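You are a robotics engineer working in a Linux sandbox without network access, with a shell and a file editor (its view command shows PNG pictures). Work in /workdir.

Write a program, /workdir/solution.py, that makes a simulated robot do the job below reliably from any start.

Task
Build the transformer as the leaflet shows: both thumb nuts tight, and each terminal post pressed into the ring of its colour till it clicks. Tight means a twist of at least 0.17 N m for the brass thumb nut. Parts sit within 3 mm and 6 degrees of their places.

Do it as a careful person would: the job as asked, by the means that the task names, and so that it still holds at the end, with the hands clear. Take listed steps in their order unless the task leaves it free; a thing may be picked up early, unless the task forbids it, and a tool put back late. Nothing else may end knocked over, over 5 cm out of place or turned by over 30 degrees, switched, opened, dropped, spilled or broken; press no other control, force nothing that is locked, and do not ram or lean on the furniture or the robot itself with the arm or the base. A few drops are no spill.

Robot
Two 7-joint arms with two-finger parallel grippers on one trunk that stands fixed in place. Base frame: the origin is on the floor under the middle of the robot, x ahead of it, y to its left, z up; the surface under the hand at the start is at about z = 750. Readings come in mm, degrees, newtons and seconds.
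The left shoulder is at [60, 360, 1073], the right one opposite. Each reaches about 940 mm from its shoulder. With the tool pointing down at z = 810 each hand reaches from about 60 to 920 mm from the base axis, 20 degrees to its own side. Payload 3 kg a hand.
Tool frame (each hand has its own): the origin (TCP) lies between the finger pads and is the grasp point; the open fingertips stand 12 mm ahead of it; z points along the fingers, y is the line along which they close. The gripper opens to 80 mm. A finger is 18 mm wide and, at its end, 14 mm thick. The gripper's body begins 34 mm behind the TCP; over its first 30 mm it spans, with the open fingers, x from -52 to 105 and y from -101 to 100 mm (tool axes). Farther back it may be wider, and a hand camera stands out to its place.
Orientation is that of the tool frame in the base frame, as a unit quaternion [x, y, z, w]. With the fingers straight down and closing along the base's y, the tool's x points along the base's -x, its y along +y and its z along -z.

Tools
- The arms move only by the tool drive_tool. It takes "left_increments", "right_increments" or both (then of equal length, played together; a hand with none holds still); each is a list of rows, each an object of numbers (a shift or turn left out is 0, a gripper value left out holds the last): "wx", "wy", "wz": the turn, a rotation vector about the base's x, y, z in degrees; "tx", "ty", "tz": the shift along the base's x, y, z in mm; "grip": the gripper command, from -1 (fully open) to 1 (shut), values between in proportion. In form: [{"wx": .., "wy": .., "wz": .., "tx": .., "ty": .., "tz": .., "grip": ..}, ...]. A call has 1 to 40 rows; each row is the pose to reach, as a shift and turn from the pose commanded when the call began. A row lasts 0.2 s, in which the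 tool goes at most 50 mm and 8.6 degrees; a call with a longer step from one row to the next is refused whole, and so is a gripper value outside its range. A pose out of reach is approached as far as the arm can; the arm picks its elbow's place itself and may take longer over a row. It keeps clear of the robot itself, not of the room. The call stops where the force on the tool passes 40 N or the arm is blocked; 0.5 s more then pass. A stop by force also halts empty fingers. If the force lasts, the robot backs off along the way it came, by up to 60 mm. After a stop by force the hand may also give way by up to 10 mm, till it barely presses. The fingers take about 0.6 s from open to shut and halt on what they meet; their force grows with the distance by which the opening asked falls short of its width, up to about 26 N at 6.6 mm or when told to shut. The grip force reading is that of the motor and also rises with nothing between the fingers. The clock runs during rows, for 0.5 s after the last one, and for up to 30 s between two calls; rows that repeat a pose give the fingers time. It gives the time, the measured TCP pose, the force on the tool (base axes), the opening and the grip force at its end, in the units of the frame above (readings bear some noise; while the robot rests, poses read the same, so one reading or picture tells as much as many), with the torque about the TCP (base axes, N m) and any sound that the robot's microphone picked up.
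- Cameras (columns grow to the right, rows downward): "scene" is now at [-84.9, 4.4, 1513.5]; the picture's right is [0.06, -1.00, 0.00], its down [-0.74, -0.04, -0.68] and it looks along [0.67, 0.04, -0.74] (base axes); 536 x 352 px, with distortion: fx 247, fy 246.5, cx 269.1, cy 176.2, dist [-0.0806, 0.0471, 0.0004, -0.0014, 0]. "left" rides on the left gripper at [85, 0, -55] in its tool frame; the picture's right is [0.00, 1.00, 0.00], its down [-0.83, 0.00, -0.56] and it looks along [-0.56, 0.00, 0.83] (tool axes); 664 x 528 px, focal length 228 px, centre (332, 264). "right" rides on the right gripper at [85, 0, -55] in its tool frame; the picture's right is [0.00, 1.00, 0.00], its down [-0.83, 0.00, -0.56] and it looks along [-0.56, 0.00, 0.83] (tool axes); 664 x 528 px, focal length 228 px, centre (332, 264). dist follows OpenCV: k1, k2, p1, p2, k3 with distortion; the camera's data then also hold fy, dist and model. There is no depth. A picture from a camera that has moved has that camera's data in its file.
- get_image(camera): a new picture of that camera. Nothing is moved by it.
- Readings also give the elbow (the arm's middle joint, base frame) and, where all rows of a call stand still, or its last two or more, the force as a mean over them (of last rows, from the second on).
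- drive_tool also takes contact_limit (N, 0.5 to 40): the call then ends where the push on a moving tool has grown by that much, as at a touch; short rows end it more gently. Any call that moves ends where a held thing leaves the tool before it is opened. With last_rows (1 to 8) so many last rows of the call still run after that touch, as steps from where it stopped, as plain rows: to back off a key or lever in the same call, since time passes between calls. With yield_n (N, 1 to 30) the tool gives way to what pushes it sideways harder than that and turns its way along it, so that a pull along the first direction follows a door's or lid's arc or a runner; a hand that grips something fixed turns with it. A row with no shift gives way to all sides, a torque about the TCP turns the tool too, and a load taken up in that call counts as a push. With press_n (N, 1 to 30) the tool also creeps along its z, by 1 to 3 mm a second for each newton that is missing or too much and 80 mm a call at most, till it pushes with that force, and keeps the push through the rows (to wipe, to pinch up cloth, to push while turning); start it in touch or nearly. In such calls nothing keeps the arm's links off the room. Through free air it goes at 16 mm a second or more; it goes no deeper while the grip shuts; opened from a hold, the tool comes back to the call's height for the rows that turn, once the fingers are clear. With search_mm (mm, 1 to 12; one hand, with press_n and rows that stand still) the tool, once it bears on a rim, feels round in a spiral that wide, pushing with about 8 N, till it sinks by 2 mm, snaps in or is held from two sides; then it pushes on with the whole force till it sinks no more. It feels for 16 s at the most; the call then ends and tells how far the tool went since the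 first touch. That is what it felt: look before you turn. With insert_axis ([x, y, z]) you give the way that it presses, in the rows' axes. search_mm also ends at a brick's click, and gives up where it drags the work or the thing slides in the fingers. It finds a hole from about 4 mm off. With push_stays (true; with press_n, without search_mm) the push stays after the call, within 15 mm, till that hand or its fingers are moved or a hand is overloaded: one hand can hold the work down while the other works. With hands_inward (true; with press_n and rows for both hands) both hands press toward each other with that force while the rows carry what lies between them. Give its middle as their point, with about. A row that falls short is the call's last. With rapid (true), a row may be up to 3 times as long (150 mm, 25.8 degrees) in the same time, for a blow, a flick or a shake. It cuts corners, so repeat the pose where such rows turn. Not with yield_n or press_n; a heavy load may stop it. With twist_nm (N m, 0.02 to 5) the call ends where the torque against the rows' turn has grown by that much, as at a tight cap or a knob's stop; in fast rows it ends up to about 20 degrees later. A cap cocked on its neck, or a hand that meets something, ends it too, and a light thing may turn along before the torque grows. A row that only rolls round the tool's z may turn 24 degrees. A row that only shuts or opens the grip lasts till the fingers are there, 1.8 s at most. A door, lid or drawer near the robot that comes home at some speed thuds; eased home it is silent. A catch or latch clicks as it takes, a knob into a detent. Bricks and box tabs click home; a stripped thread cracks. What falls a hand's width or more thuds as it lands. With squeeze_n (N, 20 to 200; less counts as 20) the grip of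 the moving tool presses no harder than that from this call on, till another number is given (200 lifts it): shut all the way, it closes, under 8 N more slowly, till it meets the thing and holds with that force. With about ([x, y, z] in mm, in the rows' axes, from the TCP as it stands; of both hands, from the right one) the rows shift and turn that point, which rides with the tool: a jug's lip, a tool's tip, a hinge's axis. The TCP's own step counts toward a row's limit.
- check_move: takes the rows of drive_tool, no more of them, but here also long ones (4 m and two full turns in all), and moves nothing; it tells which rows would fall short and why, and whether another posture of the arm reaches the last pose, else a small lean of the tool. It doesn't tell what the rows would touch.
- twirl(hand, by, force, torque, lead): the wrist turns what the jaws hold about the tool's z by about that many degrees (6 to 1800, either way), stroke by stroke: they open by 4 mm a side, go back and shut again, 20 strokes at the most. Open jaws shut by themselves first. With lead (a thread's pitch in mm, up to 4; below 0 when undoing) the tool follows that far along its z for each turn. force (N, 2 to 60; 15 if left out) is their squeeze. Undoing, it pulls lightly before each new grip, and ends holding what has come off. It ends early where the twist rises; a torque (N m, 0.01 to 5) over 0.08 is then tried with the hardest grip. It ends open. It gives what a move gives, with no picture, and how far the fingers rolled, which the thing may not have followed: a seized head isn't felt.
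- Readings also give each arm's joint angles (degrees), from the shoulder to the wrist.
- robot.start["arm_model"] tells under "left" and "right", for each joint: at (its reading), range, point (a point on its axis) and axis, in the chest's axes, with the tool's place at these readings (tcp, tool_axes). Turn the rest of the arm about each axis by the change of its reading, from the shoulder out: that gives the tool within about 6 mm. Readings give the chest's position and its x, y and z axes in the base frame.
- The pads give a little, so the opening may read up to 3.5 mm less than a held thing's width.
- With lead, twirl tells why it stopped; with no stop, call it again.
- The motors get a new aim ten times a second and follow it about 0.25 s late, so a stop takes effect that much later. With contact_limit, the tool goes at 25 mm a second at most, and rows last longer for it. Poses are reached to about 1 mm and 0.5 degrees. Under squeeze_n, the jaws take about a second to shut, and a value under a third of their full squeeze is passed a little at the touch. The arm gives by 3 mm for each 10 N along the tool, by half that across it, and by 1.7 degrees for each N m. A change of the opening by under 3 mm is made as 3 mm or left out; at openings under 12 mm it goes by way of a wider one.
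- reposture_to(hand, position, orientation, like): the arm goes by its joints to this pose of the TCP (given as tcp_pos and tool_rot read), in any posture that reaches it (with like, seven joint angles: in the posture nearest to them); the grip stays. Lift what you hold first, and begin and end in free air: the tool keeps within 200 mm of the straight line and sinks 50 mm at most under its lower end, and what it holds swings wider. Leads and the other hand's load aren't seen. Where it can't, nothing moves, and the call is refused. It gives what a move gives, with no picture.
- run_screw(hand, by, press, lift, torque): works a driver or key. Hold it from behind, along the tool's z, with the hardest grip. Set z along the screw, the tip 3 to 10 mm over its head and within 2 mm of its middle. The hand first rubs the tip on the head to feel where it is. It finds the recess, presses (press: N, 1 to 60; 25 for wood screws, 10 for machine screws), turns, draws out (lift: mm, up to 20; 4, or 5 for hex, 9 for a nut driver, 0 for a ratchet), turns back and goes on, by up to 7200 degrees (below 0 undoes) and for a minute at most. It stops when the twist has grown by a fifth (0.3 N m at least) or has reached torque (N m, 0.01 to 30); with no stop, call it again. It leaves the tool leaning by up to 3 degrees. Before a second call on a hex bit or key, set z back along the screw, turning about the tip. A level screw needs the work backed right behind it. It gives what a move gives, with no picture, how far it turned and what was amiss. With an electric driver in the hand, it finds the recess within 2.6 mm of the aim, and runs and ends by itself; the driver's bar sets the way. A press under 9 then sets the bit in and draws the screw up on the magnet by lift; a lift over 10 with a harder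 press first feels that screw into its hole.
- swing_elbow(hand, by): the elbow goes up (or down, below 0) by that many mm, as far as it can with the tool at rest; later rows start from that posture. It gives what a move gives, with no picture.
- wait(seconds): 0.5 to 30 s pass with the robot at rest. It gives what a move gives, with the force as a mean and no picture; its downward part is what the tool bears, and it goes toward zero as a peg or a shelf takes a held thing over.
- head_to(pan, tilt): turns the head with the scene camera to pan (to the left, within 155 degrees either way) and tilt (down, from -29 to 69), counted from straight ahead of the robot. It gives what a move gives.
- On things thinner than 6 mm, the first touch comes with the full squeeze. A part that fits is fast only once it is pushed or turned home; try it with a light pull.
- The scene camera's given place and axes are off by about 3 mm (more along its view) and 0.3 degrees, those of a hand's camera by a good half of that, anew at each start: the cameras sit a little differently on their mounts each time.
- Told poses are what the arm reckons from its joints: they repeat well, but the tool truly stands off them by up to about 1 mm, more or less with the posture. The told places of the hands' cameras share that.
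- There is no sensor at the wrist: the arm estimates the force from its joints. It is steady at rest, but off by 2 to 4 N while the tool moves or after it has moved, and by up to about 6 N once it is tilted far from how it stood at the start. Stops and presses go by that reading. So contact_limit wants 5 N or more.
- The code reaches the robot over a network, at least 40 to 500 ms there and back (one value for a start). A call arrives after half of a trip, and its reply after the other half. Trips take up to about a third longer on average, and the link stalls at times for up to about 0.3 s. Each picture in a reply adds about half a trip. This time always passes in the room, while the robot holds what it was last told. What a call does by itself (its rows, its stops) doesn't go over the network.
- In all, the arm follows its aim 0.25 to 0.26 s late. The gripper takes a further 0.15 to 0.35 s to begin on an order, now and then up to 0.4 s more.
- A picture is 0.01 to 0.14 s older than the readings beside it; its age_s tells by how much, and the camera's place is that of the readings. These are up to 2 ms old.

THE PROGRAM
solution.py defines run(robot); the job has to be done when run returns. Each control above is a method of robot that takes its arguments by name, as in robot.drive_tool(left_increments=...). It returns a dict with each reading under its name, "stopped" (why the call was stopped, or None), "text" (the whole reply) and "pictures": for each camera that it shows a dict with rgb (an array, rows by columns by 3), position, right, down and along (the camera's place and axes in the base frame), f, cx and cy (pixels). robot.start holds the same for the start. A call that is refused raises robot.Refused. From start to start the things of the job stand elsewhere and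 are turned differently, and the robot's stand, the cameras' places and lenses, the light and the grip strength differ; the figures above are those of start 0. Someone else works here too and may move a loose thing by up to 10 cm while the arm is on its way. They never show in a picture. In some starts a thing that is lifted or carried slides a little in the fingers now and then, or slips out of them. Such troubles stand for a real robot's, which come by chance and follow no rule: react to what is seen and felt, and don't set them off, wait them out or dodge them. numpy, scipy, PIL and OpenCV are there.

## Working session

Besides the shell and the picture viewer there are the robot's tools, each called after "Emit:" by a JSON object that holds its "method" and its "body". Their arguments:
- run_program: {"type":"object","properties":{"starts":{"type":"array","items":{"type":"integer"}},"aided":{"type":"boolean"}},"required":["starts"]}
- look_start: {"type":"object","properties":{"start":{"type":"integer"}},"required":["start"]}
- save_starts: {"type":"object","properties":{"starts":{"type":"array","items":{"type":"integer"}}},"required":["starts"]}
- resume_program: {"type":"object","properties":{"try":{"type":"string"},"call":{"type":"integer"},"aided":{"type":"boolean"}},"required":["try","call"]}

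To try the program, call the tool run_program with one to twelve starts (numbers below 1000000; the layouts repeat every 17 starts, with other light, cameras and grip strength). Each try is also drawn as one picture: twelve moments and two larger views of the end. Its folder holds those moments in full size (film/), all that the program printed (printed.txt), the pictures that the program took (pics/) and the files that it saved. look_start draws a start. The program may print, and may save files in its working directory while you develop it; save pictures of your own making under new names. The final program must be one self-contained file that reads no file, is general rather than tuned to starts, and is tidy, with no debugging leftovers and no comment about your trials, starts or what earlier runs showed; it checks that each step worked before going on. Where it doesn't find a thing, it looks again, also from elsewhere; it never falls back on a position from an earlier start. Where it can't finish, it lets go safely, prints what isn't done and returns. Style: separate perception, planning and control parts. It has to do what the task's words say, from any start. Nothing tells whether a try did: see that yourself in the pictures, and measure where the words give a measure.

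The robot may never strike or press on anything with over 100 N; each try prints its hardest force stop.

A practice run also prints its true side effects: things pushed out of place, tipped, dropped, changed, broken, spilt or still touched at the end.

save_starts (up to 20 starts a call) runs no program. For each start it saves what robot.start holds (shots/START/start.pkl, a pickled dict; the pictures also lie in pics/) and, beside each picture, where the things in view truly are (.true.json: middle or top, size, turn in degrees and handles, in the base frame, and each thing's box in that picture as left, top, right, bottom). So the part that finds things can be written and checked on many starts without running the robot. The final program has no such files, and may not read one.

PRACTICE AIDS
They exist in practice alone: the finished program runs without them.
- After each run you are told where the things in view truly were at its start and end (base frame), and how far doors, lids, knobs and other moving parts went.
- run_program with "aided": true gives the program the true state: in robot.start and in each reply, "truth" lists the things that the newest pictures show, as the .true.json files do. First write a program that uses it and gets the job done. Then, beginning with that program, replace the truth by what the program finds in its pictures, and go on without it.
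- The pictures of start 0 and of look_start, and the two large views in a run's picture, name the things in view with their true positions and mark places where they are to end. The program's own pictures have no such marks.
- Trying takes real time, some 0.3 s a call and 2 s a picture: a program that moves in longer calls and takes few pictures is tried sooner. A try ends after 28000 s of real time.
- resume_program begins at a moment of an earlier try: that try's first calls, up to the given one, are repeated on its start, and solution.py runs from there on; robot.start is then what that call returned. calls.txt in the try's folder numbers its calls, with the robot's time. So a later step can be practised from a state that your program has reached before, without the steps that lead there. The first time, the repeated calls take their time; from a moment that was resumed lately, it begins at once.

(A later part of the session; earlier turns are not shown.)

Emit:
{"method": "run_program", "body": {"starts": [1826,1827,1828,1829,1830,1831,1832,1833,1834,1835,1836,1837]}}

```text
start 1826: the program ran to its end; ended at 1315 s after 553 calls; force stops 0; side effects: none; picture: runs/057_start1826/film.png
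truly, at the start (base frame, mm): transformer core middle [666.0, -68.0, 820.0], turned -101.0 degrees; green spacer middle [539.0, 204.0, 755.0], turned -65.0 degrees; green spacer middle [485.0, 90.0, 755.0], turned -67.0 degrees; bare copper coil middle [442.0, 188.0, 762.0], turned -15.0 degrees; bare copper coil middle [669.0, 287.0, 762.0], turned -167.0 degrees; green spacer middle [504.0, -135.0, 755.0], turned 174.0 degrees; green spacer middle [550.0, -43.0, 755.0], turned -117.0 degrees; taped coil middle [748.0, 273.0, 760.0], turned 26.0 degrees; taped coil middle [700.0, 116.0, 760.0], turned -167.0 degrees; core yoke middle [762.0, -64.0, 758.0], turned -90.0 degrees; porcelain sleeve middle [434.0, -376.0, 757.0], turned 129.0 degrees; porcelain sleeve middle [415.0, -330.0, 757.0], turned 3.0 degrees; terminal board middle [728.0, -330.0, 766.0], turned -90.0 degrees; brass thumb nut middle [595.0, -266.0, 757.0], turned 48.0 degrees; brass thumb nut middle [803.0, -345.0, 757.0], turned -37.0 degrees; green terminal post middle [754.0, -446.0, 757.0], turned -166.0 degrees
truly, at the end (base frame, mm): transformer core middle [666.0, -68.0, 820.0], turned -101.0 degrees; green spacer middle [660.0, -103.0, 817.0], turned -11.0 degrees; green spacer middle [661.0, -102.0, 783.0], turned -10.0 degrees; bare copper coil middle [660.0, -103.0, 800.0], turned 79.0 degrees; bare copper coil middle [673.0, -35.0, 800.0], turned 79.0 degrees; green spacer middle [673.0, -34.0, 783.0], turned 80.0 degrees; green spacer middle [673.0, -35.0, 817.0], turned 170.0 degrees; taped coil middle [661.0, -102.0, 832.0], turned 79.0 degrees; taped coil middle [673.0, -35.0, 832.0], turned 169.0 degrees; core yoke middle [666.0, -68.0, 853.0], turned -101.0 degrees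; porcelain sleeve middle [653.0, -143.0, 868.0], turned 9.0 degrees; terminal board middle [667.0, -69.0, 879.0], turned -100.0 degrees; brass thumb nut middle [652.0, -143.0, 890.0], turned -22.0 degrees; brass thumb nut middle [680.0, 6.0, 890.0], turned 48.0 degrees; green terminal post middle [663.0, -91.0, 888.0], turned -68.0 degrees; black terminal post middle [674.0, -26.0, 888.0], turned 82.0 degrees
The transformer is built: both nuts are tight and all five posts have clicked home.

start 1827: the program ran to its end; ended at 1411 s after 642 calls; force stops 0; side effects: none; picture: runs/057_start1827/film.png
truly, at the start (base frame, mm): transformer core middle [648.0, 47.0, 820.0], turned -91.0 degrees; green spacer middle [645.0, 278.0, 755.0], turned -121.0 degrees; green spacer middle [464.0, 350.0, 755.0], turned 102.0 degrees; bare copper coil middle [768.0, 264.0, 762.0], turned 138.0 degrees; bare copper coil middle [679.0, 402.0, 762.0], turned 127.0 degrees; green spacer middle [532.0, 177.0, 755.0], turned -109.0 degrees; green spacer middle [522.0, 13.0, 755.0], turned 95.0 degrees; taped coil middle [587.0, 437.0, 760.0], turned 98.0 degrees; taped coil middle [406.0, 188.0, 760.0], turned -6.0 degrees; core yoke middle [741.0, 110.0, 758.0], turned -89.0 degrees; porcelain sleeve middle [604.0, -119.0, 757.0], turned -172.0 degrees; porcelain sleeve middle [591.0, -206.0, 757.0], turned -5.0 degrees; terminal board middle [712.0, -234.0, 766.0], turned -88.0 degrees; brass thumb nut middle [709.0, -100.0, 757.0], turned 159.0 degrees; brass thumb nut middle [605.0, -375.0, 757.0], turned -92.0 degrees; green terminal post middle [451.0, 17.0, 757.0], turned 36.0 degrees
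truly, at the end (base frame, mm): transformer core middle [649.0, 47.0, 820.0], turned -91.0 degrees; green spacer middle [650.0, 82.0, 783.0], turned 179.0 degrees; green spacer middle [648.0, 12.0, 817.0], turned 179.0 degrees; bare copper coil middle [649.0, 83.0, 800.0], turned -1.0 degrees; bare copper coil middle [649.0, 12.0, 800.0], turned 179.0 degrees; green spacer middle [648.0, 12.0, 783.0], turned -1.0 degrees; green spacer middle [650.0, 82.0, 817.0], turned -1.0 degrees; taped coil middle [650.0, 82.0, 832.0], turned 89.0 degrees; taped coil middle [649.0, 13.0, 832.0], turned 89.0 degrees; core yoke middle [649.0, 48.0, 853.0], turned 89.0 degrees; porcelain sleeve middle [648.0, -29.0, 868.0], turned 68.0 degrees; terminal board middle [649.0, 47.0, 879.0], turned -91.0 degrees; brass thumb nut middle [650.0, 123.0, 890.0], turned 73.0 degrees; brass thumb nut middle [647.0, -29.0, 890.0], turned -28.0 degrees; green terminal post middle [649.0, 25.0, 888.0], turned -102.0 degrees; black terminal post middle [650.0, 91.0, 888.0], turned 89.0 degrees
The transformer is built: both nuts are tight and all five posts have clicked home.

start 1828: the program ran to its end; ended at 1624 s after 643 calls; force stops 0; side effects: none; picture: runs/057_start1828/film.png
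truly, at the start (base frame, mm): transformer core middle [646.0, -30.0, 820.0], turned -89.0 degrees; green spacer middle [451.0, -42.0, 755.0], turned 37.0 degrees; green spacer middle [460.0, 145.0, 755.0], turned 104.0 degrees; bare copper coil middle [645.0, 175.0, 762.0], turned 80.0 degrees; bare copper coil middle [626.0, 319.0, 762.0], turned 63.0 degrees; green spacer middle [548.0, -25.0, 755.0], turned 179.0 degrees; green spacer middle [710.0, 275.0, 755.0], turned -1.0 degrees; taped coil middle [793.0, 278.0, 760.0], turned -179.0 degrees; taped coil middle [745.0, 114.0, 760.0], turned 169.0 degrees; core yoke middle [784.0, -29.0, 758.0], turned -89.0 degrees; porcelain sleeve middle [575.0, -185.0, 757.0], turned 59.0 degrees; porcelain sleeve middle [459.0, -304.0, 757.0], turned 174.0 degrees; terminal board middle [721.0, -286.0, 766.0], turned -90.0 degrees; brass thumb nut middle [845.0, -279.0, 757.0], turned -19.0 degrees; brass thumb nut middle [797.0, -206.0, 757.0], turned 44.0 degrees; green terminal post middle [550.0, -299.0, 757.0], turned 142.0 degrees
truly, at the end (base frame, mm): transformer core middle [647.0, -30.0, 820.0], turned -89.0 degrees; green spacer middle [648.0, -64.0, 817.0], turned 91.0 degrees; green spacer middle [648.0, -65.0, 783.0], turned 1.0 degrees; bare copper coil middle [647.0, 5.0, 800.0], turned 1.0 degrees; bare copper coil middle [648.0, -64.0, 800.0], turned -179.0 degrees; green spacer middle [647.0, 5.0, 817.0], turned 91.0 degrees; green spacer middle [646.0, 5.0, 783.0], turned -89.0 degrees; taped coil middle [647.0, 5.0, 832.0], turned 1.0 degrees; taped coil middle [648.0, -65.0, 832.0], turned -179.0 degrees; core yoke middle [648.0, -31.0, 853.0], turned -89.0 degrees; porcelain sleeve middle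 [649.0, -105.0, 868.0], turned -110.0 degrees; terminal board middle [648.0, -30.0, 879.0], turned -89.0 degrees; brass thumb nut middle [649.0, -106.0, 890.0], turned 22.0 degrees; brass thumb nut middle [646.0, 46.0, 890.0], turned 67.0 degrees; green terminal post middle [648.0, -52.0, 888.0], turned -59.0 degrees; black terminal post middle [647.0, 14.0, 888.0], turned 91.0 degrees
The transformer is built: both nuts are tight and all five posts have clicked home.

start 1829: the program ran to its end; ended at 1654 s after 665 calls; force stops 0; side effects: none; picture: runs/057_start1829/film.png
truly, at the start (base frame, mm): transformer core middle [703.0, 7.0, 820.0], turned -86.0 degrees; green spacer middle [503.0, 73.0, 755.0], turned 56.0 degrees; green spacer middle [559.0, 191.0, 755.0], turned 107.0 degrees; bare copper coil middle [684.0, 360.0, 762.0], turned -129.0 degrees; bare copper coil middle [893.0, 278.0, 762.0], turned 27.0 degrees; green spacer middle [665.0, 147.0, 755.0], turned -180.0 degrees; green spacer middle [436.0, 198.0, 755.0], turned 155.0 degrees; taped coil middle [647.0, 238.0, 760.0], turned -141.0 degrees; taped coil middle [786.0, 183.0, 760.0], turned -144.0 degrees; core yoke middle [828.0, 4.0, 758.0], turned -99.0 degrees; porcelain sleeve middle [586.0, 5.0, 757.0], turned -91.0 degrees; porcelain sleeve middle [571.0, -132.0, 757.0], turned 62.0 degrees; terminal board middle [806.0, -280.0, 766.0], turned -98.0 degrees; brass thumb nut middle [549.0, -54.0, 757.0], turned -168.0 degrees; brass thumb nut middle [777.0, -451.0, 757.0], turned 28.0 degrees; green terminal post middle [502.0, -11.0, 757.0], turned -19.0 degrees
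truly, at the end (base frame, mm): transformer core middle [702.0, 6.0, 820.0], turned -87.0 degrees; green spacer middle [700.0, 41.0, 783.0], turned 93.0 degrees; green spacer middle [704.0, -29.0, 783.0], turned -177.0 degrees; bare copper coil middle [700.0, 41.0, 800.0], turned -177.0 degrees; bare copper coil middle [704.0, -29.0, 800.0], turned 93.0 degrees; green spacer middle [699.0, 41.0, 817.0], turned -177.0 degrees; green spacer middle [704.0, -29.0, 817.0], turned -87.0 degrees; taped coil middle [704.0, -29.0, 832.0], turned -87.0 degrees; taped coil middle [700.0, 41.0, 832.0], turned -177.0 degrees; core yoke middle [702.0, 7.0, 853.0], turned -87.0 degrees; porcelain sleeve middle [707.0, -69.0, 868.0], turned -67.0 degrees; terminal board middle [702.0, 6.0, 879.0], turned -87.0 degrees; brass thumb nut middle [698.0, 82.0, 890.0], turned 43.0 degrees; brass thumb nut middle [706.0, -70.0, 890.0], turned 155.0 degrees; green terminal post middle [703.0, -16.0, 888.0], turned -111.0 degrees; blue terminal post middle [704.0, -38.0, 888.0], turned -69.0 degrees
The transformer is built: both nuts are tight and all five posts have clicked home.

start 1830: the program ran to its end; ended at 1184 s after 534 calls; force stops 0; side effects: none; picture: runs/057_start1830/film.png
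truly, at the start (base frame, mm): transformer core middle [704.0, -123.0, 820.0], turned -102.0 degrees; green spacer middle [653.0, 287.0, 755.0], turned -136.0 degrees; green spacer middle [533.0, 179.0, 755.0], turned 54.0 degrees; bare copper coil middle [568.0, -167.0, 762.0], turned -177.0 degrees; bare copper coil middle [524.0, 58.0, 762.0], turned 27.0 degrees; green spacer middle [634.0, 105.0, 755.0], turned -140.0 degrees; green spacer middle [615.0, 199.0, 755.0], turned 102.0 degrees; taped coil middle [752.0, 191.0, 760.0], turned -170.0 degrees; taped coil middle [770.0, 62.0, 760.0], turned 133.0 degrees; core yoke middle [494.0, -38.0, 758.0], turned 15.0 degrees; porcelain sleeve middle [588.0, -347.0, 757.0], turned -31.0 degrees; porcelain sleeve middle [759.0, -570.0, 757.0], turned 173.0 degrees; terminal board middle [728.0, -380.0, 766.0], turned -90.0 degrees; brass thumb nut middle [797.0, -289.0, 757.0], turned 27.0 degrees; brass thumb nut middle [559.0, -498.0, 757.0], turned -67.0 degrees; green terminal post middle [680.0, -365.0, 757.0], turned 85.0 degrees
truly, at the end (base frame, mm): transformer core middle [704.0, -123.0, 820.0], turned -102.0 degrees; green spacer middle [712.0, -88.0, 817.0], turned 78.0 degrees; green spacer middle [698.0, -157.0, 783.0], turned 78.0 degrees; bare copper coil middle [711.0, -88.0, 800.0], turned 168.0 degrees; bare copper coil middle [698.0, -157.0, 800.0], turned -12.0 degrees; green spacer middle [711.0, -88.0, 783.0], turned -102.0 degrees; green spacer middle [698.0, -157.0, 817.0], turned 168.0 degrees; taped coil middle [712.0, -88.0, 832.0], turned 78.0 degrees; taped coil middle [698.0, -157.0, 832.0], turned -12.0 degrees; core yoke middle [705.0, -123.0, 853.0], turned 78.0 degrees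; porcelain sleeve middle [689.0, -197.0, 868.0], turned 33.0 degrees; terminal board middle [705.0, -123.0, 879.0], turned -102.0 degrees; brass thumb nut middle [720.0, -48.0, 890.0], turned -60.0 degrees; brass thumb nut middle [689.0, -197.0, 890.0], turned 78.0 degrees; green terminal post middle [700.0, -145.0, 888.0], turned -57.0 degrees; black terminal post middle [714.0, -80.0, 888.0], turned -56.0 degrees
The transformer is built: both nuts are tight and all five posts have clicked home.

start 1831: the program ran to its end; ended at 1431 s after 617 calls; force stops 0; side effects: none; picture: runs/057_start1831/film.png
truly, at the start (base frame, mm): transformer core middle [652.0, -147.0, 820.0], turned -82.0 degrees; green spacer middle [446.0, 77.0, 755.0], turned -76.0 degrees; green spacer middle [464.0, 215.0, 755.0], turned 60.0 degrees; bare copper coil middle [532.0, 43.0, 762.0], turned -122.0 degrees; bare copper coil middle [673.0, 271.0, 762.0], turned -169.0 degrees; green spacer middle [791.0, 198.0, 755.0], turned 67.0 degrees; green spacer middle [679.0, 6.0, 755.0], turned 82.0 degrees; taped coil middle [582.0, 261.0, 760.0], turned -78.0 degrees; taped coil middle [624.0, 147.0, 760.0], turned -40.0 degrees; core yoke middle [750.0, -132.0, 758.0], turned -97.0 degrees; porcelain sleeve middle [517.0, -258.0, 757.0], turned 175.0 degrees; porcelain sleeve middle [504.0, -94.0, 757.0], turned 27.0 degrees; terminal board middle [725.0, -378.0, 766.0], turned -87.0 degrees; brass thumb nut middle [797.0, -289.0, 757.0], turned -57.0 degrees; brass thumb nut middle [532.0, -408.0, 757.0], turned -66.0 degrees; green terminal post middle [799.0, -399.0, 757.0], turned -160.0 degrees
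truly, at the end (base frame, mm): transformer core middle [652.0, -147.0, 820.0], turned -82.0 degrees; green spacer middle [658.0, -181.0, 783.0], turned 8.0 degrees; green spacer middle [658.0, -181.0, 817.0], turned -172.0 degrees; bare copper coil middle [658.0, -182.0, 800.0], turned -172.0 degrees; bare copper coil middle [648.0, -112.0, 800.0], turned 98.0 degrees; green spacer middle [648.0, -112.0, 783.0], turned -82.0 degrees; green spacer middle [648.0, -112.0, 817.0], turned 99.0 degrees; taped coil middle [657.0, -181.0, 832.0], turned 8.0 degrees; taped coil middle [647.0, -113.0, 832.0], turned -172.0 degrees; core yoke middle [652.0, -146.0, 853.0], turned 98.0 degrees; porcelain sleeve middle [663.0, -221.0, 868.0], turned -118.0 degrees; porcelain sleeve middle [642.0, -72.0, 868.0], turned -38.0 degrees; terminal board middle [653.0, -146.0, 879.0], turned -82.0 degrees; brass thumb nut middle [642.0, -71.0, 890.0], turned -79.0 degrees; brass thumb nut middle [663.0, -222.0, 890.0], turned 57.0 degrees; green terminal post middle [656.0, -168.0, 888.0], turned -39.0 degrees
The transformer is built: both nuts are tight and all five posts have clicked home.

start 1832: the program ran to its end; ended at 1281 s after 597 calls; force stops 0; side effects: none; picture: runs/057_start1832/film.png
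truly, at the start (base frame, mm): transformer core middle [689.0, 19.0, 820.0], turned -93.0 degrees; green spacer middle [534.0, 13.0, 755.0], turned -176.0 degrees; green spacer middle [812.0, 287.0, 755.0], turned -111.0 degrees; bare copper coil middle [626.0, 222.0, 762.0], turned -97.0 degrees; bare copper coil middle [811.0, 425.0, 762.0], turned 164.0 degrees; green spacer middle [590.0, 109.0, 755.0], turned -14.0 degrees; green spacer middle [793.0, 189.0, 755.0], turned 90.0 degrees; taped coil middle [660.0, 394.0, 760.0], turned 85.0 degrees; taped coil middle [510.0, 188.0, 760.0], turned 84.0 degrees; core yoke middle [789.0, 9.0, 758.0], turned -87.0 degrees; porcelain sleeve middle [606.0, -18.0, 757.0], turned -177.0 degrees; porcelain sleeve middle [837.0, -194.0, 757.0], turned -72.0 degrees; terminal board middle [760.0, -207.0, 766.0], turned -89.0 degrees; brass thumb nut middle [548.0, -128.0, 757.0], turned 165.0 degrees; brass thumb nut middle [482.0, -82.0, 757.0], turned 92.0 degrees; green terminal post middle [647.0, 154.0, 757.0], turned 169.0 degrees
truly, at the end (base frame, mm): transformer core middle [689.0, 19.0, 820.0], turned -93.0 degrees; green spacer middle [687.0, -16.0, 817.0], turned -93.0 degrees; green spacer middle [690.0, 53.0, 817.0], turned 177.0 degrees; bare copper coil middle [687.0, -16.0, 800.0], turned -3.0 degrees; bare copper coil middle [690.0, 54.0, 800.0], turned 177.0 degrees; green spacer middle [687.0, -16.0, 783.0], turned 88.0 degrees; green spacer middle [691.0, 53.0, 783.0], turned -3.0 degrees; taped coil middle [690.0, 54.0, 832.0], turned -3.0 degrees; taped coil middle [687.0, -16.0, 832.0], turned 87.0 degrees; core yoke middle [689.0, 19.0, 853.0], turned 87.0 degrees; porcelain sleeve middle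 [685.0, -56.0, 868.0], turned -23.0 degrees; terminal board middle [688.0, 20.0, 879.0], turned -93.0 degrees; brass thumb nut middle [693.0, 95.0, 890.0], turned 42.0 degrees; brass thumb nut middle [684.0, -57.0, 890.0], turned -54.0 degrees; green terminal post middle [687.0, -2.0, 888.0], turned -66.0 degrees; black terminal post middle [691.0, 63.0, 888.0], turned -106.0 degrees
The transformer is built: both nuts are tight and all five posts have clicked home.

start 1833: the program ran to its end; ended at 1456 s after 557 calls; force stops 0; side effects: none; picture: runs/057_start1833/film.png
truly, at the start (base frame, mm): transformer core middle [533.0, 55.0, 820.0], turned -138.0 degrees; green spacer middle [727.0, -27.0, 755.0], turned 136.0 degrees; green spacer middle [716.0, 175.0, 755.0], turned 84.0 degrees; bare copper coil middle [688.0, 96.0, 762.0], turned 46.0 degrees; bare copper coil middle [460.0, 274.0, 762.0], turned 33.0 degrees; green spacer middle [569.0, 423.0, 755.0], turned 39.0 degrees; green spacer middle [827.0, 215.0, 755.0], turned 25.0 degrees; taped coil middle [618.0, 253.0, 760.0], turned 70.0 degrees; taped coil middle [783.0, 315.0, 760.0], turned -99.0 degrees; core yoke middle [809.0, 41.0, 758.0], turned -94.0 degrees; porcelain sleeve middle [687.0, -96.0, 757.0], turned 72.0 degrees; porcelain sleeve middle [606.0, -358.0, 757.0], turned 110.0 degrees; terminal board middle [813.0, -246.0, 766.0], turned -89.0 degrees; brass thumb nut middle [746.0, -383.0, 757.0], turned 10.0 degrees; brass thumb nut middle [419.0, -315.0, 757.0], turned 57.0 degrees; green terminal post middle [560.0, -147.0, 757.0], turned 3.0 degrees
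truly, at the end (base frame, mm): transformer core middle [533.0, 55.0, 820.0], turned -138.0 degrees; green spacer middle [507.0, 32.0, 783.0], turned -139.0 degrees; green spacer middle [559.0, 78.0, 783.0], turned 43.0 degrees; bare copper coil middle [559.0, 78.0, 800.0], turned -139.0 degrees; bare copper coil middle [507.0, 32.0, 800.0], turned 131.0 degrees; green spacer middle [559.0, 78.0, 817.0], turned -138.0 degrees; green spacer middle [507.0, 32.0, 817.0], turned 41.0 degrees; taped coil middle [507.0, 32.0, 832.0], turned 41.0 degrees; taped coil middle [559.0, 78.0, 832.0], turned 132.0 degrees; core yoke middle [533.0, 54.0, 853.0], turned -139.0 degrees; terminal board middle [532.0, 55.0, 879.0], turned -138.0 degrees; brass thumb nut middle [590.0, 106.0, 890.0], turned 101.0 degrees; brass thumb nut middle [476.0, 5.0, 890.0], turned 115.0 degrees; green terminal post middle [516.0, 40.0, 888.0], turned -91.0 degrees; black terminal post middle [565.0, 84.0, 888.0], turned 27.0 degrees; blue terminal post middle [499.0, 25.0, 888.0], turned -139.0 degrees
The transformer is built: both nuts are tight and all five posts have clicked home.

start 1834: the program ran to its end; ended at 1216 s after 512 calls; force stops 0; side effects: none; picture: runs/057_start1834/film.png
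truly, at the start (base frame, mm): transformer core middle [648.0, -130.0, 820.0], turned -90.0 degrees; green spacer middle [483.0, -268.0, 755.0], turned 73.0 degrees; green spacer middle [786.0, 140.0, 755.0], turned 153.0 degrees; bare copper coil middle [561.0, 20.0, 762.0], turned -104.0 degrees; bare copper coil middle [680.0, 261.0, 762.0], turned 60.0 degrees; green spacer middle [479.0, 95.0, 755.0], turned 39.0 degrees; green spacer middle [767.0, 55.0, 755.0], turned 81.0 degrees; taped coil middle [694.0, 25.0, 760.0], turned -1.0 degrees; taped coil middle [686.0, 109.0, 760.0], turned 176.0 degrees; core yoke middle [763.0, -122.0, 758.0], turned -93.0 degrees; porcelain sleeve middle [519.0, -355.0, 757.0], turned -140.0 degrees; porcelain sleeve middle [586.0, -535.0, 757.0], turned 74.0 degrees; terminal board middle [734.0, -380.0, 766.0], turned -101.0 degrees; brass thumb nut middle [543.0, -550.0, 757.0], turned 102.0 degrees; brass thumb nut middle [771.0, -252.0, 757.0], turned 81.0 degrees; green terminal post middle [530.0, -113.0, 757.0], turned -159.0 degrees
truly, at the end (base frame, mm): transformer core middle [648.0, -130.0, 820.0], turned -90.0 degrees; green spacer middle [649.0, -166.0, 817.0], turned 180.0 degrees; green spacer middle [648.0, -96.0, 783.0], turned 180.0 degrees; bare copper coil middle [648.0, -165.0, 800.0], turned 0.0 degrees; bare copper coil middle [649.0, -96.0, 800.0], turned 0.0 degrees; green spacer middle [647.0, -165.0, 783.0], turned 90.0 degrees; green spacer middle [649.0, -96.0, 817.0], turned 0.0 degrees; taped coil middle [648.0, -166.0, 832.0], turned 0.0 degrees; taped coil middle [649.0, -96.0, 832.0], turned 180.0 degrees; core yoke middle [649.0, -130.0, 853.0], turned -90.0 degrees; porcelain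 sleeve middle [648.0, -205.0, 868.0], turned -127.0 degrees; terminal board middle [648.0, -130.0, 879.0], turned -90.0 degrees; brass thumb nut middle [648.0, -206.0, 890.0], turned -130.0 degrees; brass thumb nut middle [648.0, -54.0, 890.0], turned 22.0 degrees; green terminal post middle [648.0, -152.0, 888.0], turned -59.0 degrees; black terminal post middle [648.0, -86.0, 888.0], turned -78.0 degrees
The transformer is built: both nuts are tight and all five posts have clicked home.

start 1835: the program ran to its end; ended at 1437 s after 609 calls; force stops 0; side effects: none; picture: runs/057_start1835/film.png
truly, at the start (base frame, mm): transformer core middle [698.0, -30.0, 820.0], turned -90.0 degrees; green spacer middle [546.0, -155.0, 755.0], turned 61.0 degrees; green spacer middle [744.0, 232.0, 755.0], turned -39.0 degrees; bare copper coil middle [650.0, 377.0, 762.0], turned 67.0 degrees; bare copper coil middle [811.0, 313.0, 762.0], turned 107.0 degrees; green spacer middle [487.0, 345.0, 755.0], turned -17.0 degrees; green spacer middle [784.0, 115.0, 755.0], turned -36.0 degrees; taped coil middle [505.0, 157.0, 760.0], turned -65.0 degrees; taped coil middle [628.0, 177.0, 760.0], turned 148.0 degrees; core yoke middle [537.0, 16.0, 758.0], turned 153.0 degrees; porcelain sleeve middle [542.0, -446.0, 757.0], turned 2.0 degrees; porcelain sleeve middle [638.0, -319.0, 757.0], turned 78.0 degrees; terminal board middle [768.0, -277.0, 766.0], turned -88.0 degrees; brass thumb nut middle [621.0, -253.0, 757.0], turned 135.0 degrees; brass thumb nut middle [636.0, -188.0, 757.0], turned 155.0 degrees; green terminal post middle [597.0, -73.0, 757.0], turned -102.0 degrees
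truly, at the end (base frame, mm): transformer core middle [695.0, 124.0, 820.0], turned -90.0 degrees; green spacer middle [695.0, 90.0, 783.0], turned 179.0 degrees; bare copper coil middle [695.0, 90.0, 800.0], turned -1.0 degrees; bare copper coil middle [696.0, 159.0, 800.0], turned 0.0 degrees; green spacer middle [696.0, 90.0, 817.0], turned 90.0 degrees; taped coil middle [696.0, 89.0, 832.0], turned -90.0 degrees; taped coil middle [696.0, 159.0, 832.0], turned 0.0 degrees; core yoke middle [696.0, 124.0, 853.0], turned 90.0 degrees; porcelain sleeve middle [695.0, 49.0, 868.0], turned 76.0 degrees; terminal board middle [696.0, 125.0, 879.0], turned -91.0 degrees; brass thumb nut middle [695.0, 48.0, 890.0], turned 83.0 degrees; brass thumb nut middle [696.0, 200.0, 890.0], turned 71.0 degrees; green terminal post middle [695.0, 103.0, 888.0], turned -134.0 degrees; black terminal post middle [696.0, 169.0, 888.0], turned -62.0 degrees; blue terminal post middle [695.0, 81.0, 888.0], turned -105.0 degrees; red terminal post middle [696.0, 147.0, 888.0], turned -57.0 degrees
The transformer is built: both nuts are tight and all five posts have clicked home.

start 1836: the program ran to its end; ended at 1571 s after 694 calls; force stops 1, the hardest at 40 N; side effects: none; picture: runs/057_start1836/film.png
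truly, at the start (base frame, mm): transformer core middle [648.0, 70.0, 820.0], turned -90.0 degrees; green spacer middle [519.0, 54.0, 755.0], turned 163.0 degrees; green spacer middle [605.0, 450.0, 755.0], turned 80.0 degrees; bare copper coil middle [440.0, 293.0, 762.0], turned -13.0 degrees; bare copper coil middle [561.0, 286.0, 762.0], turned -32.0 degrees; green spacer middle [703.0, 446.0, 755.0], turned 32.0 degrees; green spacer middle [552.0, 155.0, 755.0], turned 72.0 degrees; taped coil middle [469.0, 374.0, 760.0], turned -138.0 degrees; taped coil middle [465.0, 172.0, 760.0], turned -140.0 degrees; core yoke middle [765.0, 194.0, 758.0], turned 93.0 degrees; porcelain sleeve middle [584.0, -148.0, 757.0], turned 4.0 degrees; porcelain sleeve middle [531.0, -223.0, 757.0], turned -112.0 degrees; terminal board middle [708.0, -163.0, 766.0], turned -91.0 degrees; brass thumb nut middle [425.0, -211.0, 757.0], turned -24.0 degrees; brass thumb nut middle [782.0, -71.0, 757.0], turned -67.0 degrees; green terminal post middle [737.0, 36.0, 757.0], turned -92.0 degrees
truly, at the end (base frame, mm): transformer core middle [648.0, 70.0, 820.0], turned -90.0 degrees; green spacer middle [647.0, 36.0, 817.0], turned -90.0 degrees; bare copper coil middle [648.0, 36.0, 800.0], turned 0.0 degrees; bare copper coil middle [648.0, 105.0, 800.0], turned 180.0 degrees; green spacer middle [648.0, 105.0, 783.0], turned -90.0 degrees; green spacer middle [647.0, 35.0, 783.0], turned -180.0 degrees; taped coil middle [647.0, 36.0, 832.0], turned 180.0 degrees; taped coil middle [648.0, 106.0, 832.0], turned 180.0 degrees; core yoke middle [648.0, 70.0, 853.0], turned 90.0 degrees; porcelain sleeve middle [648.0, -6.0, 868.0], turned -37.0 degrees; terminal board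 middle [648.0, 71.0, 879.0], turned -90.0 degrees; brass thumb nut middle [648.0, 146.0, 890.0], turned 63.0 degrees; brass thumb nut middle [647.0, -6.0, 890.0], turned -152.0 degrees; yellow terminal post middle [648.0, 71.0, 888.0], turned -45.0 degrees; white switch middle [558.0, -507.0, 765.0], turned -90.0 degrees; white switch middle [558.0, -565.0, 765.0], turned -90.0 degrees
The transformer is built: both nuts are tight and all five posts have clicked home.

start 1837: the program ran to its end; ended at 1316 s after 564 calls; force stops 0; side effects: none; picture: runs/057_start1837/film.png
truly, at the start (base frame, mm): transformer core middle [748.0, 70.0, 820.0], turned -90.0 degrees; green spacer middle [673.0, 417.0, 755.0], turned -36.0 degrees; green spacer middle [549.0, 48.0, 755.0], turned 120.0 degrees; bare copper coil middle [586.0, 258.0, 762.0], turned -7.0 degrees; bare copper coil middle [818.0, 443.0, 762.0], turned -160.0 degrees; green spacer middle [734.0, 286.0, 755.0], turned -163.0 degrees; green spacer middle [839.0, 304.0, 755.0], turned -150.0 degrees; taped coil middle [625.0, 140.0, 760.0], turned 7.0 degrees; taped coil middle [648.0, 332.0, 760.0], turned 174.0 degrees; core yoke middle [851.0, 122.0, 758.0], turned 107.0 degrees; porcelain sleeve middle [631.0, -143.0, 757.0], turned 164.0 degrees; porcelain sleeve middle [851.0, -38.0, 757.0], turned -67.0 degrees; terminal board middle [814.0, -189.0, 766.0], turned -88.0 degrees; brass thumb nut middle [651.0, -234.0, 757.0], turned -20.0 degrees; brass thumb nut middle [687.0, -95.0, 757.0], turned -38.0 degrees; green terminal post middle [922.0, -173.0, 757.0], turned -91.0 degrees
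truly, at the end (base frame, mm): transformer core middle [747.0, 70.0, 820.0], turned -90.0 degrees; green spacer middle [748.0, 105.0, 817.0], turned -90.0 degrees; green spacer middle [747.0, 35.0, 783.0], turned 180.0 degrees; bare copper coil middle [746.0, 35.0, 800.0], turned 90.0 degrees; bare copper coil middle [748.0, 105.0, 800.0], turned 179.0 degrees; green spacer middle [747.0, 105.0, 783.0], turned 89.0 degrees; green spacer middle [747.0, 35.0, 817.0], turned -90.0 degrees; taped coil middle [747.0, 105.0, 832.0], turned -91.0 degrees; taped coil middle [747.0, 35.0, 832.0], turned 0.0 degrees; core yoke middle [747.0, 71.0, 853.0], turned 90.0 degrees; porcelain sleeve middle [746.0, -6.0, 868.0], turned 7.0 degrees; terminal board middle [747.0, 70.0, 879.0], turned -90.0 degrees; brass thumb nut middle [747.0, -6.0, 890.0], turned -176.0 degrees; brass thumb nut middle [748.0, 146.0, 890.0], turned 68.0 degrees; green terminal post middle [747.0, 48.0, 888.0], turned -107.0 degrees; black terminal post middle [747.0, 114.0, 888.0], turned 73.0 degrees
The transformer is built: both nuts are tight and all five posts have clicked home.
```

```bash
cd /workdir; for s in runs/057_start*; do echo "== ${s: -4} slips $(grep -c 'STOP.*held thing left' $s/log.txt) $(grep TROUBLE $s/log.txt | grep -v 'held thing' | cut -c9-100 | uniq -c | head -6 | tr -s ' ' | tr '\n' ';')"; done; diff -r src src_055 && echo same
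```

```text
== 1826 slips 0 
== 1827 slips 1  2 the right arm has no clear way;
== 1828 slips 3 
== 1829 slips 2  1 the board is not where it was;
== 1830 slips 0 
== 1831 slips 4  1 the left arm was stopped: it fell short by 11 mm and 0 degrees;
== 1832 slips 0  1 the yoke goes on at one end only; 3 the right arm has no clear way;
== 1833 slips 0 
== 1834 slips 0  1 the black post is not where it was;
== 1835 slips 1  1 the left hand met something 11 mm short of its aim;
== 1836 slips 4  1 the right hand met something 3 mm short of its aim; 1 the nut does not find its rod; 1 the jaws read 0 mm on the yellow post; 1 the left hand met something 7 mm short of its aim;
== 1837 slips 1 
same
```

```bash
cd /workdir; ./ev 057_start1836 | cut -c1-200 | head -80; grep -n 'STOP' runs/057_start1836/log.txt | grep -iv 'contact_limit\|touch' | cut -c1-220 | head -30
```

```text
SURVEY missing []
 #77 t134 l 13r [540.9 236.9 810.3] F [ 0.6 -0.6 -0.7] op 0.0 J 3 20 10 138 -9 22 -31 STOP stopped in row 5 (left hand): the held thing left the tool
TROUBLE the left arm was stopped: stopped in row 5 (left hand): the held thing left the tool; the commanded pose is now the measured one
 #91 t154 l 23r [565.1 151.7 848.9] F [ 0.5 0.2 -0.5] op 0.0 J -5 23 26 128 -18 33 -24 STOP stopped in row 18 (left hand): the held thing left the tool
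TROUBLE the left arm was stopped: stopped in row 18 (left hand): the held thing left the tool; the commanded pose is now the measured one
 follow rack 120 False q0.65 [ 647. -184. 750.] 89.9 rest0
TROUBLE the right hand met something 3 mm short of its aim
 #314 t508 r 1r [ 707.8 -162.9 778.4] F [ 0.5 -0.1 0.9] op 47.2 J 35 48 -20 94 24 41 94 STOP stopped in row 1 (right hand): the force on the tool passed its limit at 40 N
 #316 t511 r 11r [490.3 -74.7 796.4] F [-1. 0.2 0.9] op 37.4 J 44 25 -9 133 10 23 56 STOP stopped in row 11 (right hand): the held thing left the tool
TROUBLE the right arm was stopped: stopped in row 11 (right hand): the held thing left the tool; the commanded pose is now the measured one
TROUBLE the nut does not find its rod
 follow rack 120 False q0.72 [ 654.6 -186.3 750. ] 89.6 rest0
 resists False
 #554 t1302 l 1r [784.3 72.9 778.2] F [ 1.6 1.2 -0.2] op 0.0 J 6 68 21 59 0 54 50 STOP stopped in row 1 (left hand): the held thing left the tool
TROUBLE the jaws read 0 mm on the yellow post
TROUBLE the left hand met something 7 mm short of its aim
106:  #77 t134 l 13r  [540.9 236.9 810.3] F [ 0.6 -0.6 -0.7] op 0.0 J 3 20 10 138 -9 22 -31 STOP stopped in row 5 (left hand): the held thing left the tool
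127:  #91 t154 l 23r  [565.1 151.7 848.9] F [ 0.5  0.2 -0.5] op 0.0 J -5 23 26 128 -18 33 -24 STOP stopped in row 18 (left hand): the held thing left the tool
464:  #314 t508 r 1r  [ 707.8 -162.9  778.4] F [ 0.5 -0.1  0.9] op 47.2 J 35 48 -20 94 24 41 94 STOP stopped in row 1 (right hand): the force on the tool passed its limit at 40 N (the readings are from after the stop)
466:  #316 t511 r 11r  [490.3 -74.7 796.4] F [-1.   0.2  0.9] op 37.4 J 44 25 -9 133 10 23 56 STOP stopped in row 11 (right hand): the held thing left the tool
612:  #422 t994 r twirl {'by': 900.0, 'force': 15, 'torque': 0.07, 'lead': 1.0} [648.3  -6.2 898. ] F [ 0.6 -0.2  1.4] op 38.6 J 31 35 0 94 -1 50 40 STOP the twist at the wrist rose to the torque asked for fingers rolled
634:  #441 t1054 r 12r {'twist_nm': 0.17} [649.5 147.6 898.6] F [-2.9  0.8  1.9] op 24.2 J 33 56 14 58 -12 68 -24 STOP stopped in row 4 (right hand): the torque grew by the amount asked
642:  #448 t1080 r 12r {'twist_nm': 0.17} [649.  147.3 898.6] F [-1.1 -0.4  1.5] op 23.8 J 32 56 14 59 -13 66 -29 STOP stopped in row 2 (right hand): the torque grew by the amount asked
659:  #462 t1116 r 12r {'twist_nm': 0.17} [649.   -5.6 898.3] F [-3.1  1.   0.6] op 23.8 J 22 36 10 94 -8 51 -8 STOP stopped in row 10 (right hand): the torque grew by the amount asked
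667:  #469 t1144 r 12r {'twist_nm': 0.17} [649.6  -5.  898.7] F [-0.9 -1.2  1.5] op 23.8 J 23 36 10 94 -7 51 -5 STOP stopped in row 11 (right hand): the torque grew by the amount asked
774:  #554 t1302 l 1r  [784.3  72.9 778.2] F [ 1.6  1.2 -0.2] op 0.0 J 6 68 21 59 0 54 50 STOP stopped in row 1 (left hand): the held thing left the tool
```

```bash
cd /workdir; sed -n 430,500p runs/057_start1836/log.txt | cut -c1-230; ls runs/057_start1836 runs/057_start1836/film
```

```text
 height 130.0 (seat 111.0 entry 141.0)
 height 130.0 (seat 111.0 entry 141.0)
  #292 t467 l 4r {'contact_limit': 14.0} [648.   -5.  875.2] F [ 0.1  0.9 -0.1] op 19.1 J 23 39 10 92 -8 50 -53 
 height 111.0 (seat 111.0 entry 141.0)
 height 111.0 (seat 111.0 entry 141.0)
  #293 t468 l 1r  [648.   -4.9 875.2] F [ 0.1  0.8 -0.5] op 29.2 J 23 39 10 92 -8 50 -53 
  #294 t469 l 4r  [648.   -4.7 930.4] F [ 0.8  0.9 -1.2] op 29.2 J 23 34 11 92 -8 56 -54 
ADVANCE after #294 the board
  #296 t475 l 25r  [ 469.5  520.2 1069.3] F [ 0.4 -1.9 -0.5] op 29.2 J -4 -19 -16 139 -6 60 -17 
TAKE right board [ 708.3 -162.4  762. ] -90.7 yaw0 l0.0 s0.0 r0.0 a-10 g4 
  #298 t481 r 24r  [ 708.1 -152.5  831.1] F [0.3 0.7 2.6] op 55.8 J -18 51 43 94 -42 53 -48 
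  #299 t483 r swing_elbow {'by': 200} [ 708.9 -151.1  831. ] F [-1.7  0.6 -0.3] op 55.8 J 11 41 8 96 -8 44 -67 
  #300 image right
 follow board 121 True q0.86 [ 708.3 -162.8  762. ] -91.0 rest0
  #301 t485 r 2r  [ 707.6 -153.1  805.1] F [-0.2  0.1  1.8] op 55.8 J 11 44 8 95 -8 42 -66 
  #302 t487 r 6r {'contact_limit': 14.0} [ 708.5 -153.9  778.5] F [-1.1 -1.1  7.9] op 56.2 J 11 47 7 94 -8 40 -66 
TROUBLE the right hand met something 3 mm short of its aim
CLEAR [ 708.5 -153.9  778.5]
  #303 t488 r 1r  [ 708.4 -154.5  778.6] F [-1.   1.   2.5] op 55.8 J 11 47 7 94 -8 40 -66 
  #304 t489 r 1r  [ 708.5 -154.7  778.6] F [-0.9  0.9  2.3] op 55.8 J 11 47 7 94 -8 40 -66 
  #305 t491 r 6r  [ 707.8 -155.   833.5] F [-1.  -0.8  2.4] op 55.8 J 10 40 8 96 -8 44 -66 
  #307 t495 r 14r  [ 632.9 -109.7  959.8] F [ 0.9 -0.5  2.5] op 80.0 J 30 20 -7 108 3 52 22 
  #308 image right
 block
 follow rack 120 True q0.82 [ 649.5 -186.   750. ] 89.6 rest0
 review missing [] 
ADVANCE after #308 the board
TAKE right board [ 708.5 -163.1  762. ] -91.0 yaw180 l0.0 s0.0 r0.0 a0.0 g4 
  #310 t502 r 14r  [ 707.8 -164.4  832.5] F [0.2 0.7 0.5] op 55.8 J 37 43 -23 96 22 46 95 
  #311 image right
 follow board 121 True q0.89 [ 708.5 -162.4  762. ] -90.9 rest0
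  #312 t505 r 2r  [ 708.3 -163.4  807.8] F [0.4 1.  1.2] op 55.8 J 36 45 -22 96 23 44 95 
  #313 t507 r 6r {'contact_limit': 14.0} [ 708.1 -162.8  778.3] F [-0.5  0.3  3.7] op 56.2 J 35 49 -20 94 24 42 94 
 settled err [-0.4 -0.4  0.8] off [0. 0. 0.]
  #314 t508 r 1r  [ 707.8 -162.9  778.4] F [ 0.5 -0.1  0.9] op 47.2 J 35 48 -20 94 24 41 94 STOP stopped in row 1 (right hand): the force on the tool passed its limit at 40 N (the readings are from after the stop)
DOWN [490. -75. 750.] -30.0
  #316 t511 r 11r  [490.3 -74.7 796.4] F [-1.   0.2  0.9] op 37.4 J 44 25 -9 133 10 23 56 STOP stopped in row 11 (right hand): the held thing left the tool
TROUBLE the right arm was stopped: stopped in row 11 (right hand): the held thing left the tool; the commanded pose is now the measured one
CLEAR [490.3 -74.7 796.4]
  #317 t512 r 1r  [490.5 -75.  796.4] F [-0.3  0.1  1.6] op 0.0 J 44 25 -9 133 10 23 56 
  #318 t513 r 1r  [490.5 -75.  796.4] F [-0.3  0.1  1.6] op 55.8 J 44 25 -9 133 10 23 56 
  #319 t515 r 6r  [489.9 -74.7 850.9] F [-0.6  0.7 -0.2] op 55.8 J 45 17 -11 134 7 30 59 
  #321 t516 r 1r  [490.6 -75.  863.5] F [ 0.9  0.4 -0.2] op 55.8 J 46 15 -12 134 6 31 59 
  #322 t518 r 5r  [ 430.1 -110.1  959.1] F [ 0.4 -0.5  0.3] op 80.0 J 44 -8 -10 146 -2 42 35 
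  #323 image right
 block
 follow rack 120 True q0.72 [ 654.6 -186.3  750. ] 89.6 rest0
 review missing [] 
ADVANCE after #323 the board
  #325 t525 r 23r  [ 470.2 -520.5 1070. ] F [-0.7 -0.9  2.8] op 80.0 J 20 -24 -39 138 -16 62 -8 
TAKE left board [487.8 -71.3 750. ] -29.6 yaw180 l0.0 s0.0 r0.0 a0 g7 
  #327 t532 l 29r  [487.3 -70.9 818.1] F [ 0.2  1.  -1.8] op 62.0 J 35 32 10 114 -10 34 22 
  #328 image left
 follow board 121 True q0.89 [487. -71. 750.] -29.7 rest0
  #329 t535 l 2r  [486.8 -70.9 792.8] F [0.3 0.7 0.2] op 62.0 J 35 35 10 114 -11 32 23 
  #330 t537 l 6r {'contact_limit': 14.0} [486.5 -70.9 763.4] F [0.7 0.6 0.5] op 62.0 J 36 39 9 113 -12 29 23 
 settled err [-0.5  0.1 -0.1] off [0. 0. 0.]
  #331 t538 l 1r  [486.5 -70.9 763.4] F [0.5 0.7 0.4] op 47.6 J 36 39 9 113 -11 29 23 
OVER x0 yaw0.0
  #333 t542 l 13r  [542.   73.1 944.2] F [-0.6  0.4 -1.5] op 47.6 J 5 13 26 124 -8 45 -54 
  #334 image left
 hold q0.76 [ 0.2 -0.  14.5] d[ 0.7 -0.   1.1] [ 0.   0.  -0.3]
 core True q0.65 [646.7  70.  750. ] -90.1
  #335 t545 l 8r  [647.1  71.1 920.9] F [-0.6  0.2 -2.2] op 47.6 J 7 30 22 102 -14 51 -56 
  #336 t546 l 3r {'contact_limit': 14.0} [646.7  71.4 908.6] F [ 0.9  1.  -0.6] op 47.6 J 7 31 22 103 -14 49 -56 
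  #337 t547 l 1r  [647.8  70.5 915.8] F [-0.1  0.7 -2.1] op 47.6 J 7 30 22 102 -14 50 -56 
  #338 t548 l 2r {'contact_limit': 14.0} [647.5  70.4 909.5] F [ 0.  -0.3 -1.2] op 47.6 J 7 31 22 102 -14 50 -56 
 settled err [ 0.1 -0.4 -0. ] off [ 0.5 -0.4  0.6]
  #339 t550 l 7r {'contact_limit': 14.0} [647.6  70.3 900.1] F [-0.9  0.7 -0.8] op 47.6 J 7 32 21 102 -14 48 -55 
 height 135.6 (seat 125.0 entry 141.0)
 height 135.6 (seat 125.0 entry 141.0)
runs/057_start1836:
calls.txt
film
film.png
log.txt
pics
printed.txt
solution.py
states.pkl

runs/057_start1836/film:
00_0s.png
01_44s.png
02_94s.png
03_136s.png
04_194s.png
05_305s.png
06_424s.png
07_744s.png
08_927s.png
09_1109s.png
10_1374s.png
11_1571s.png
```

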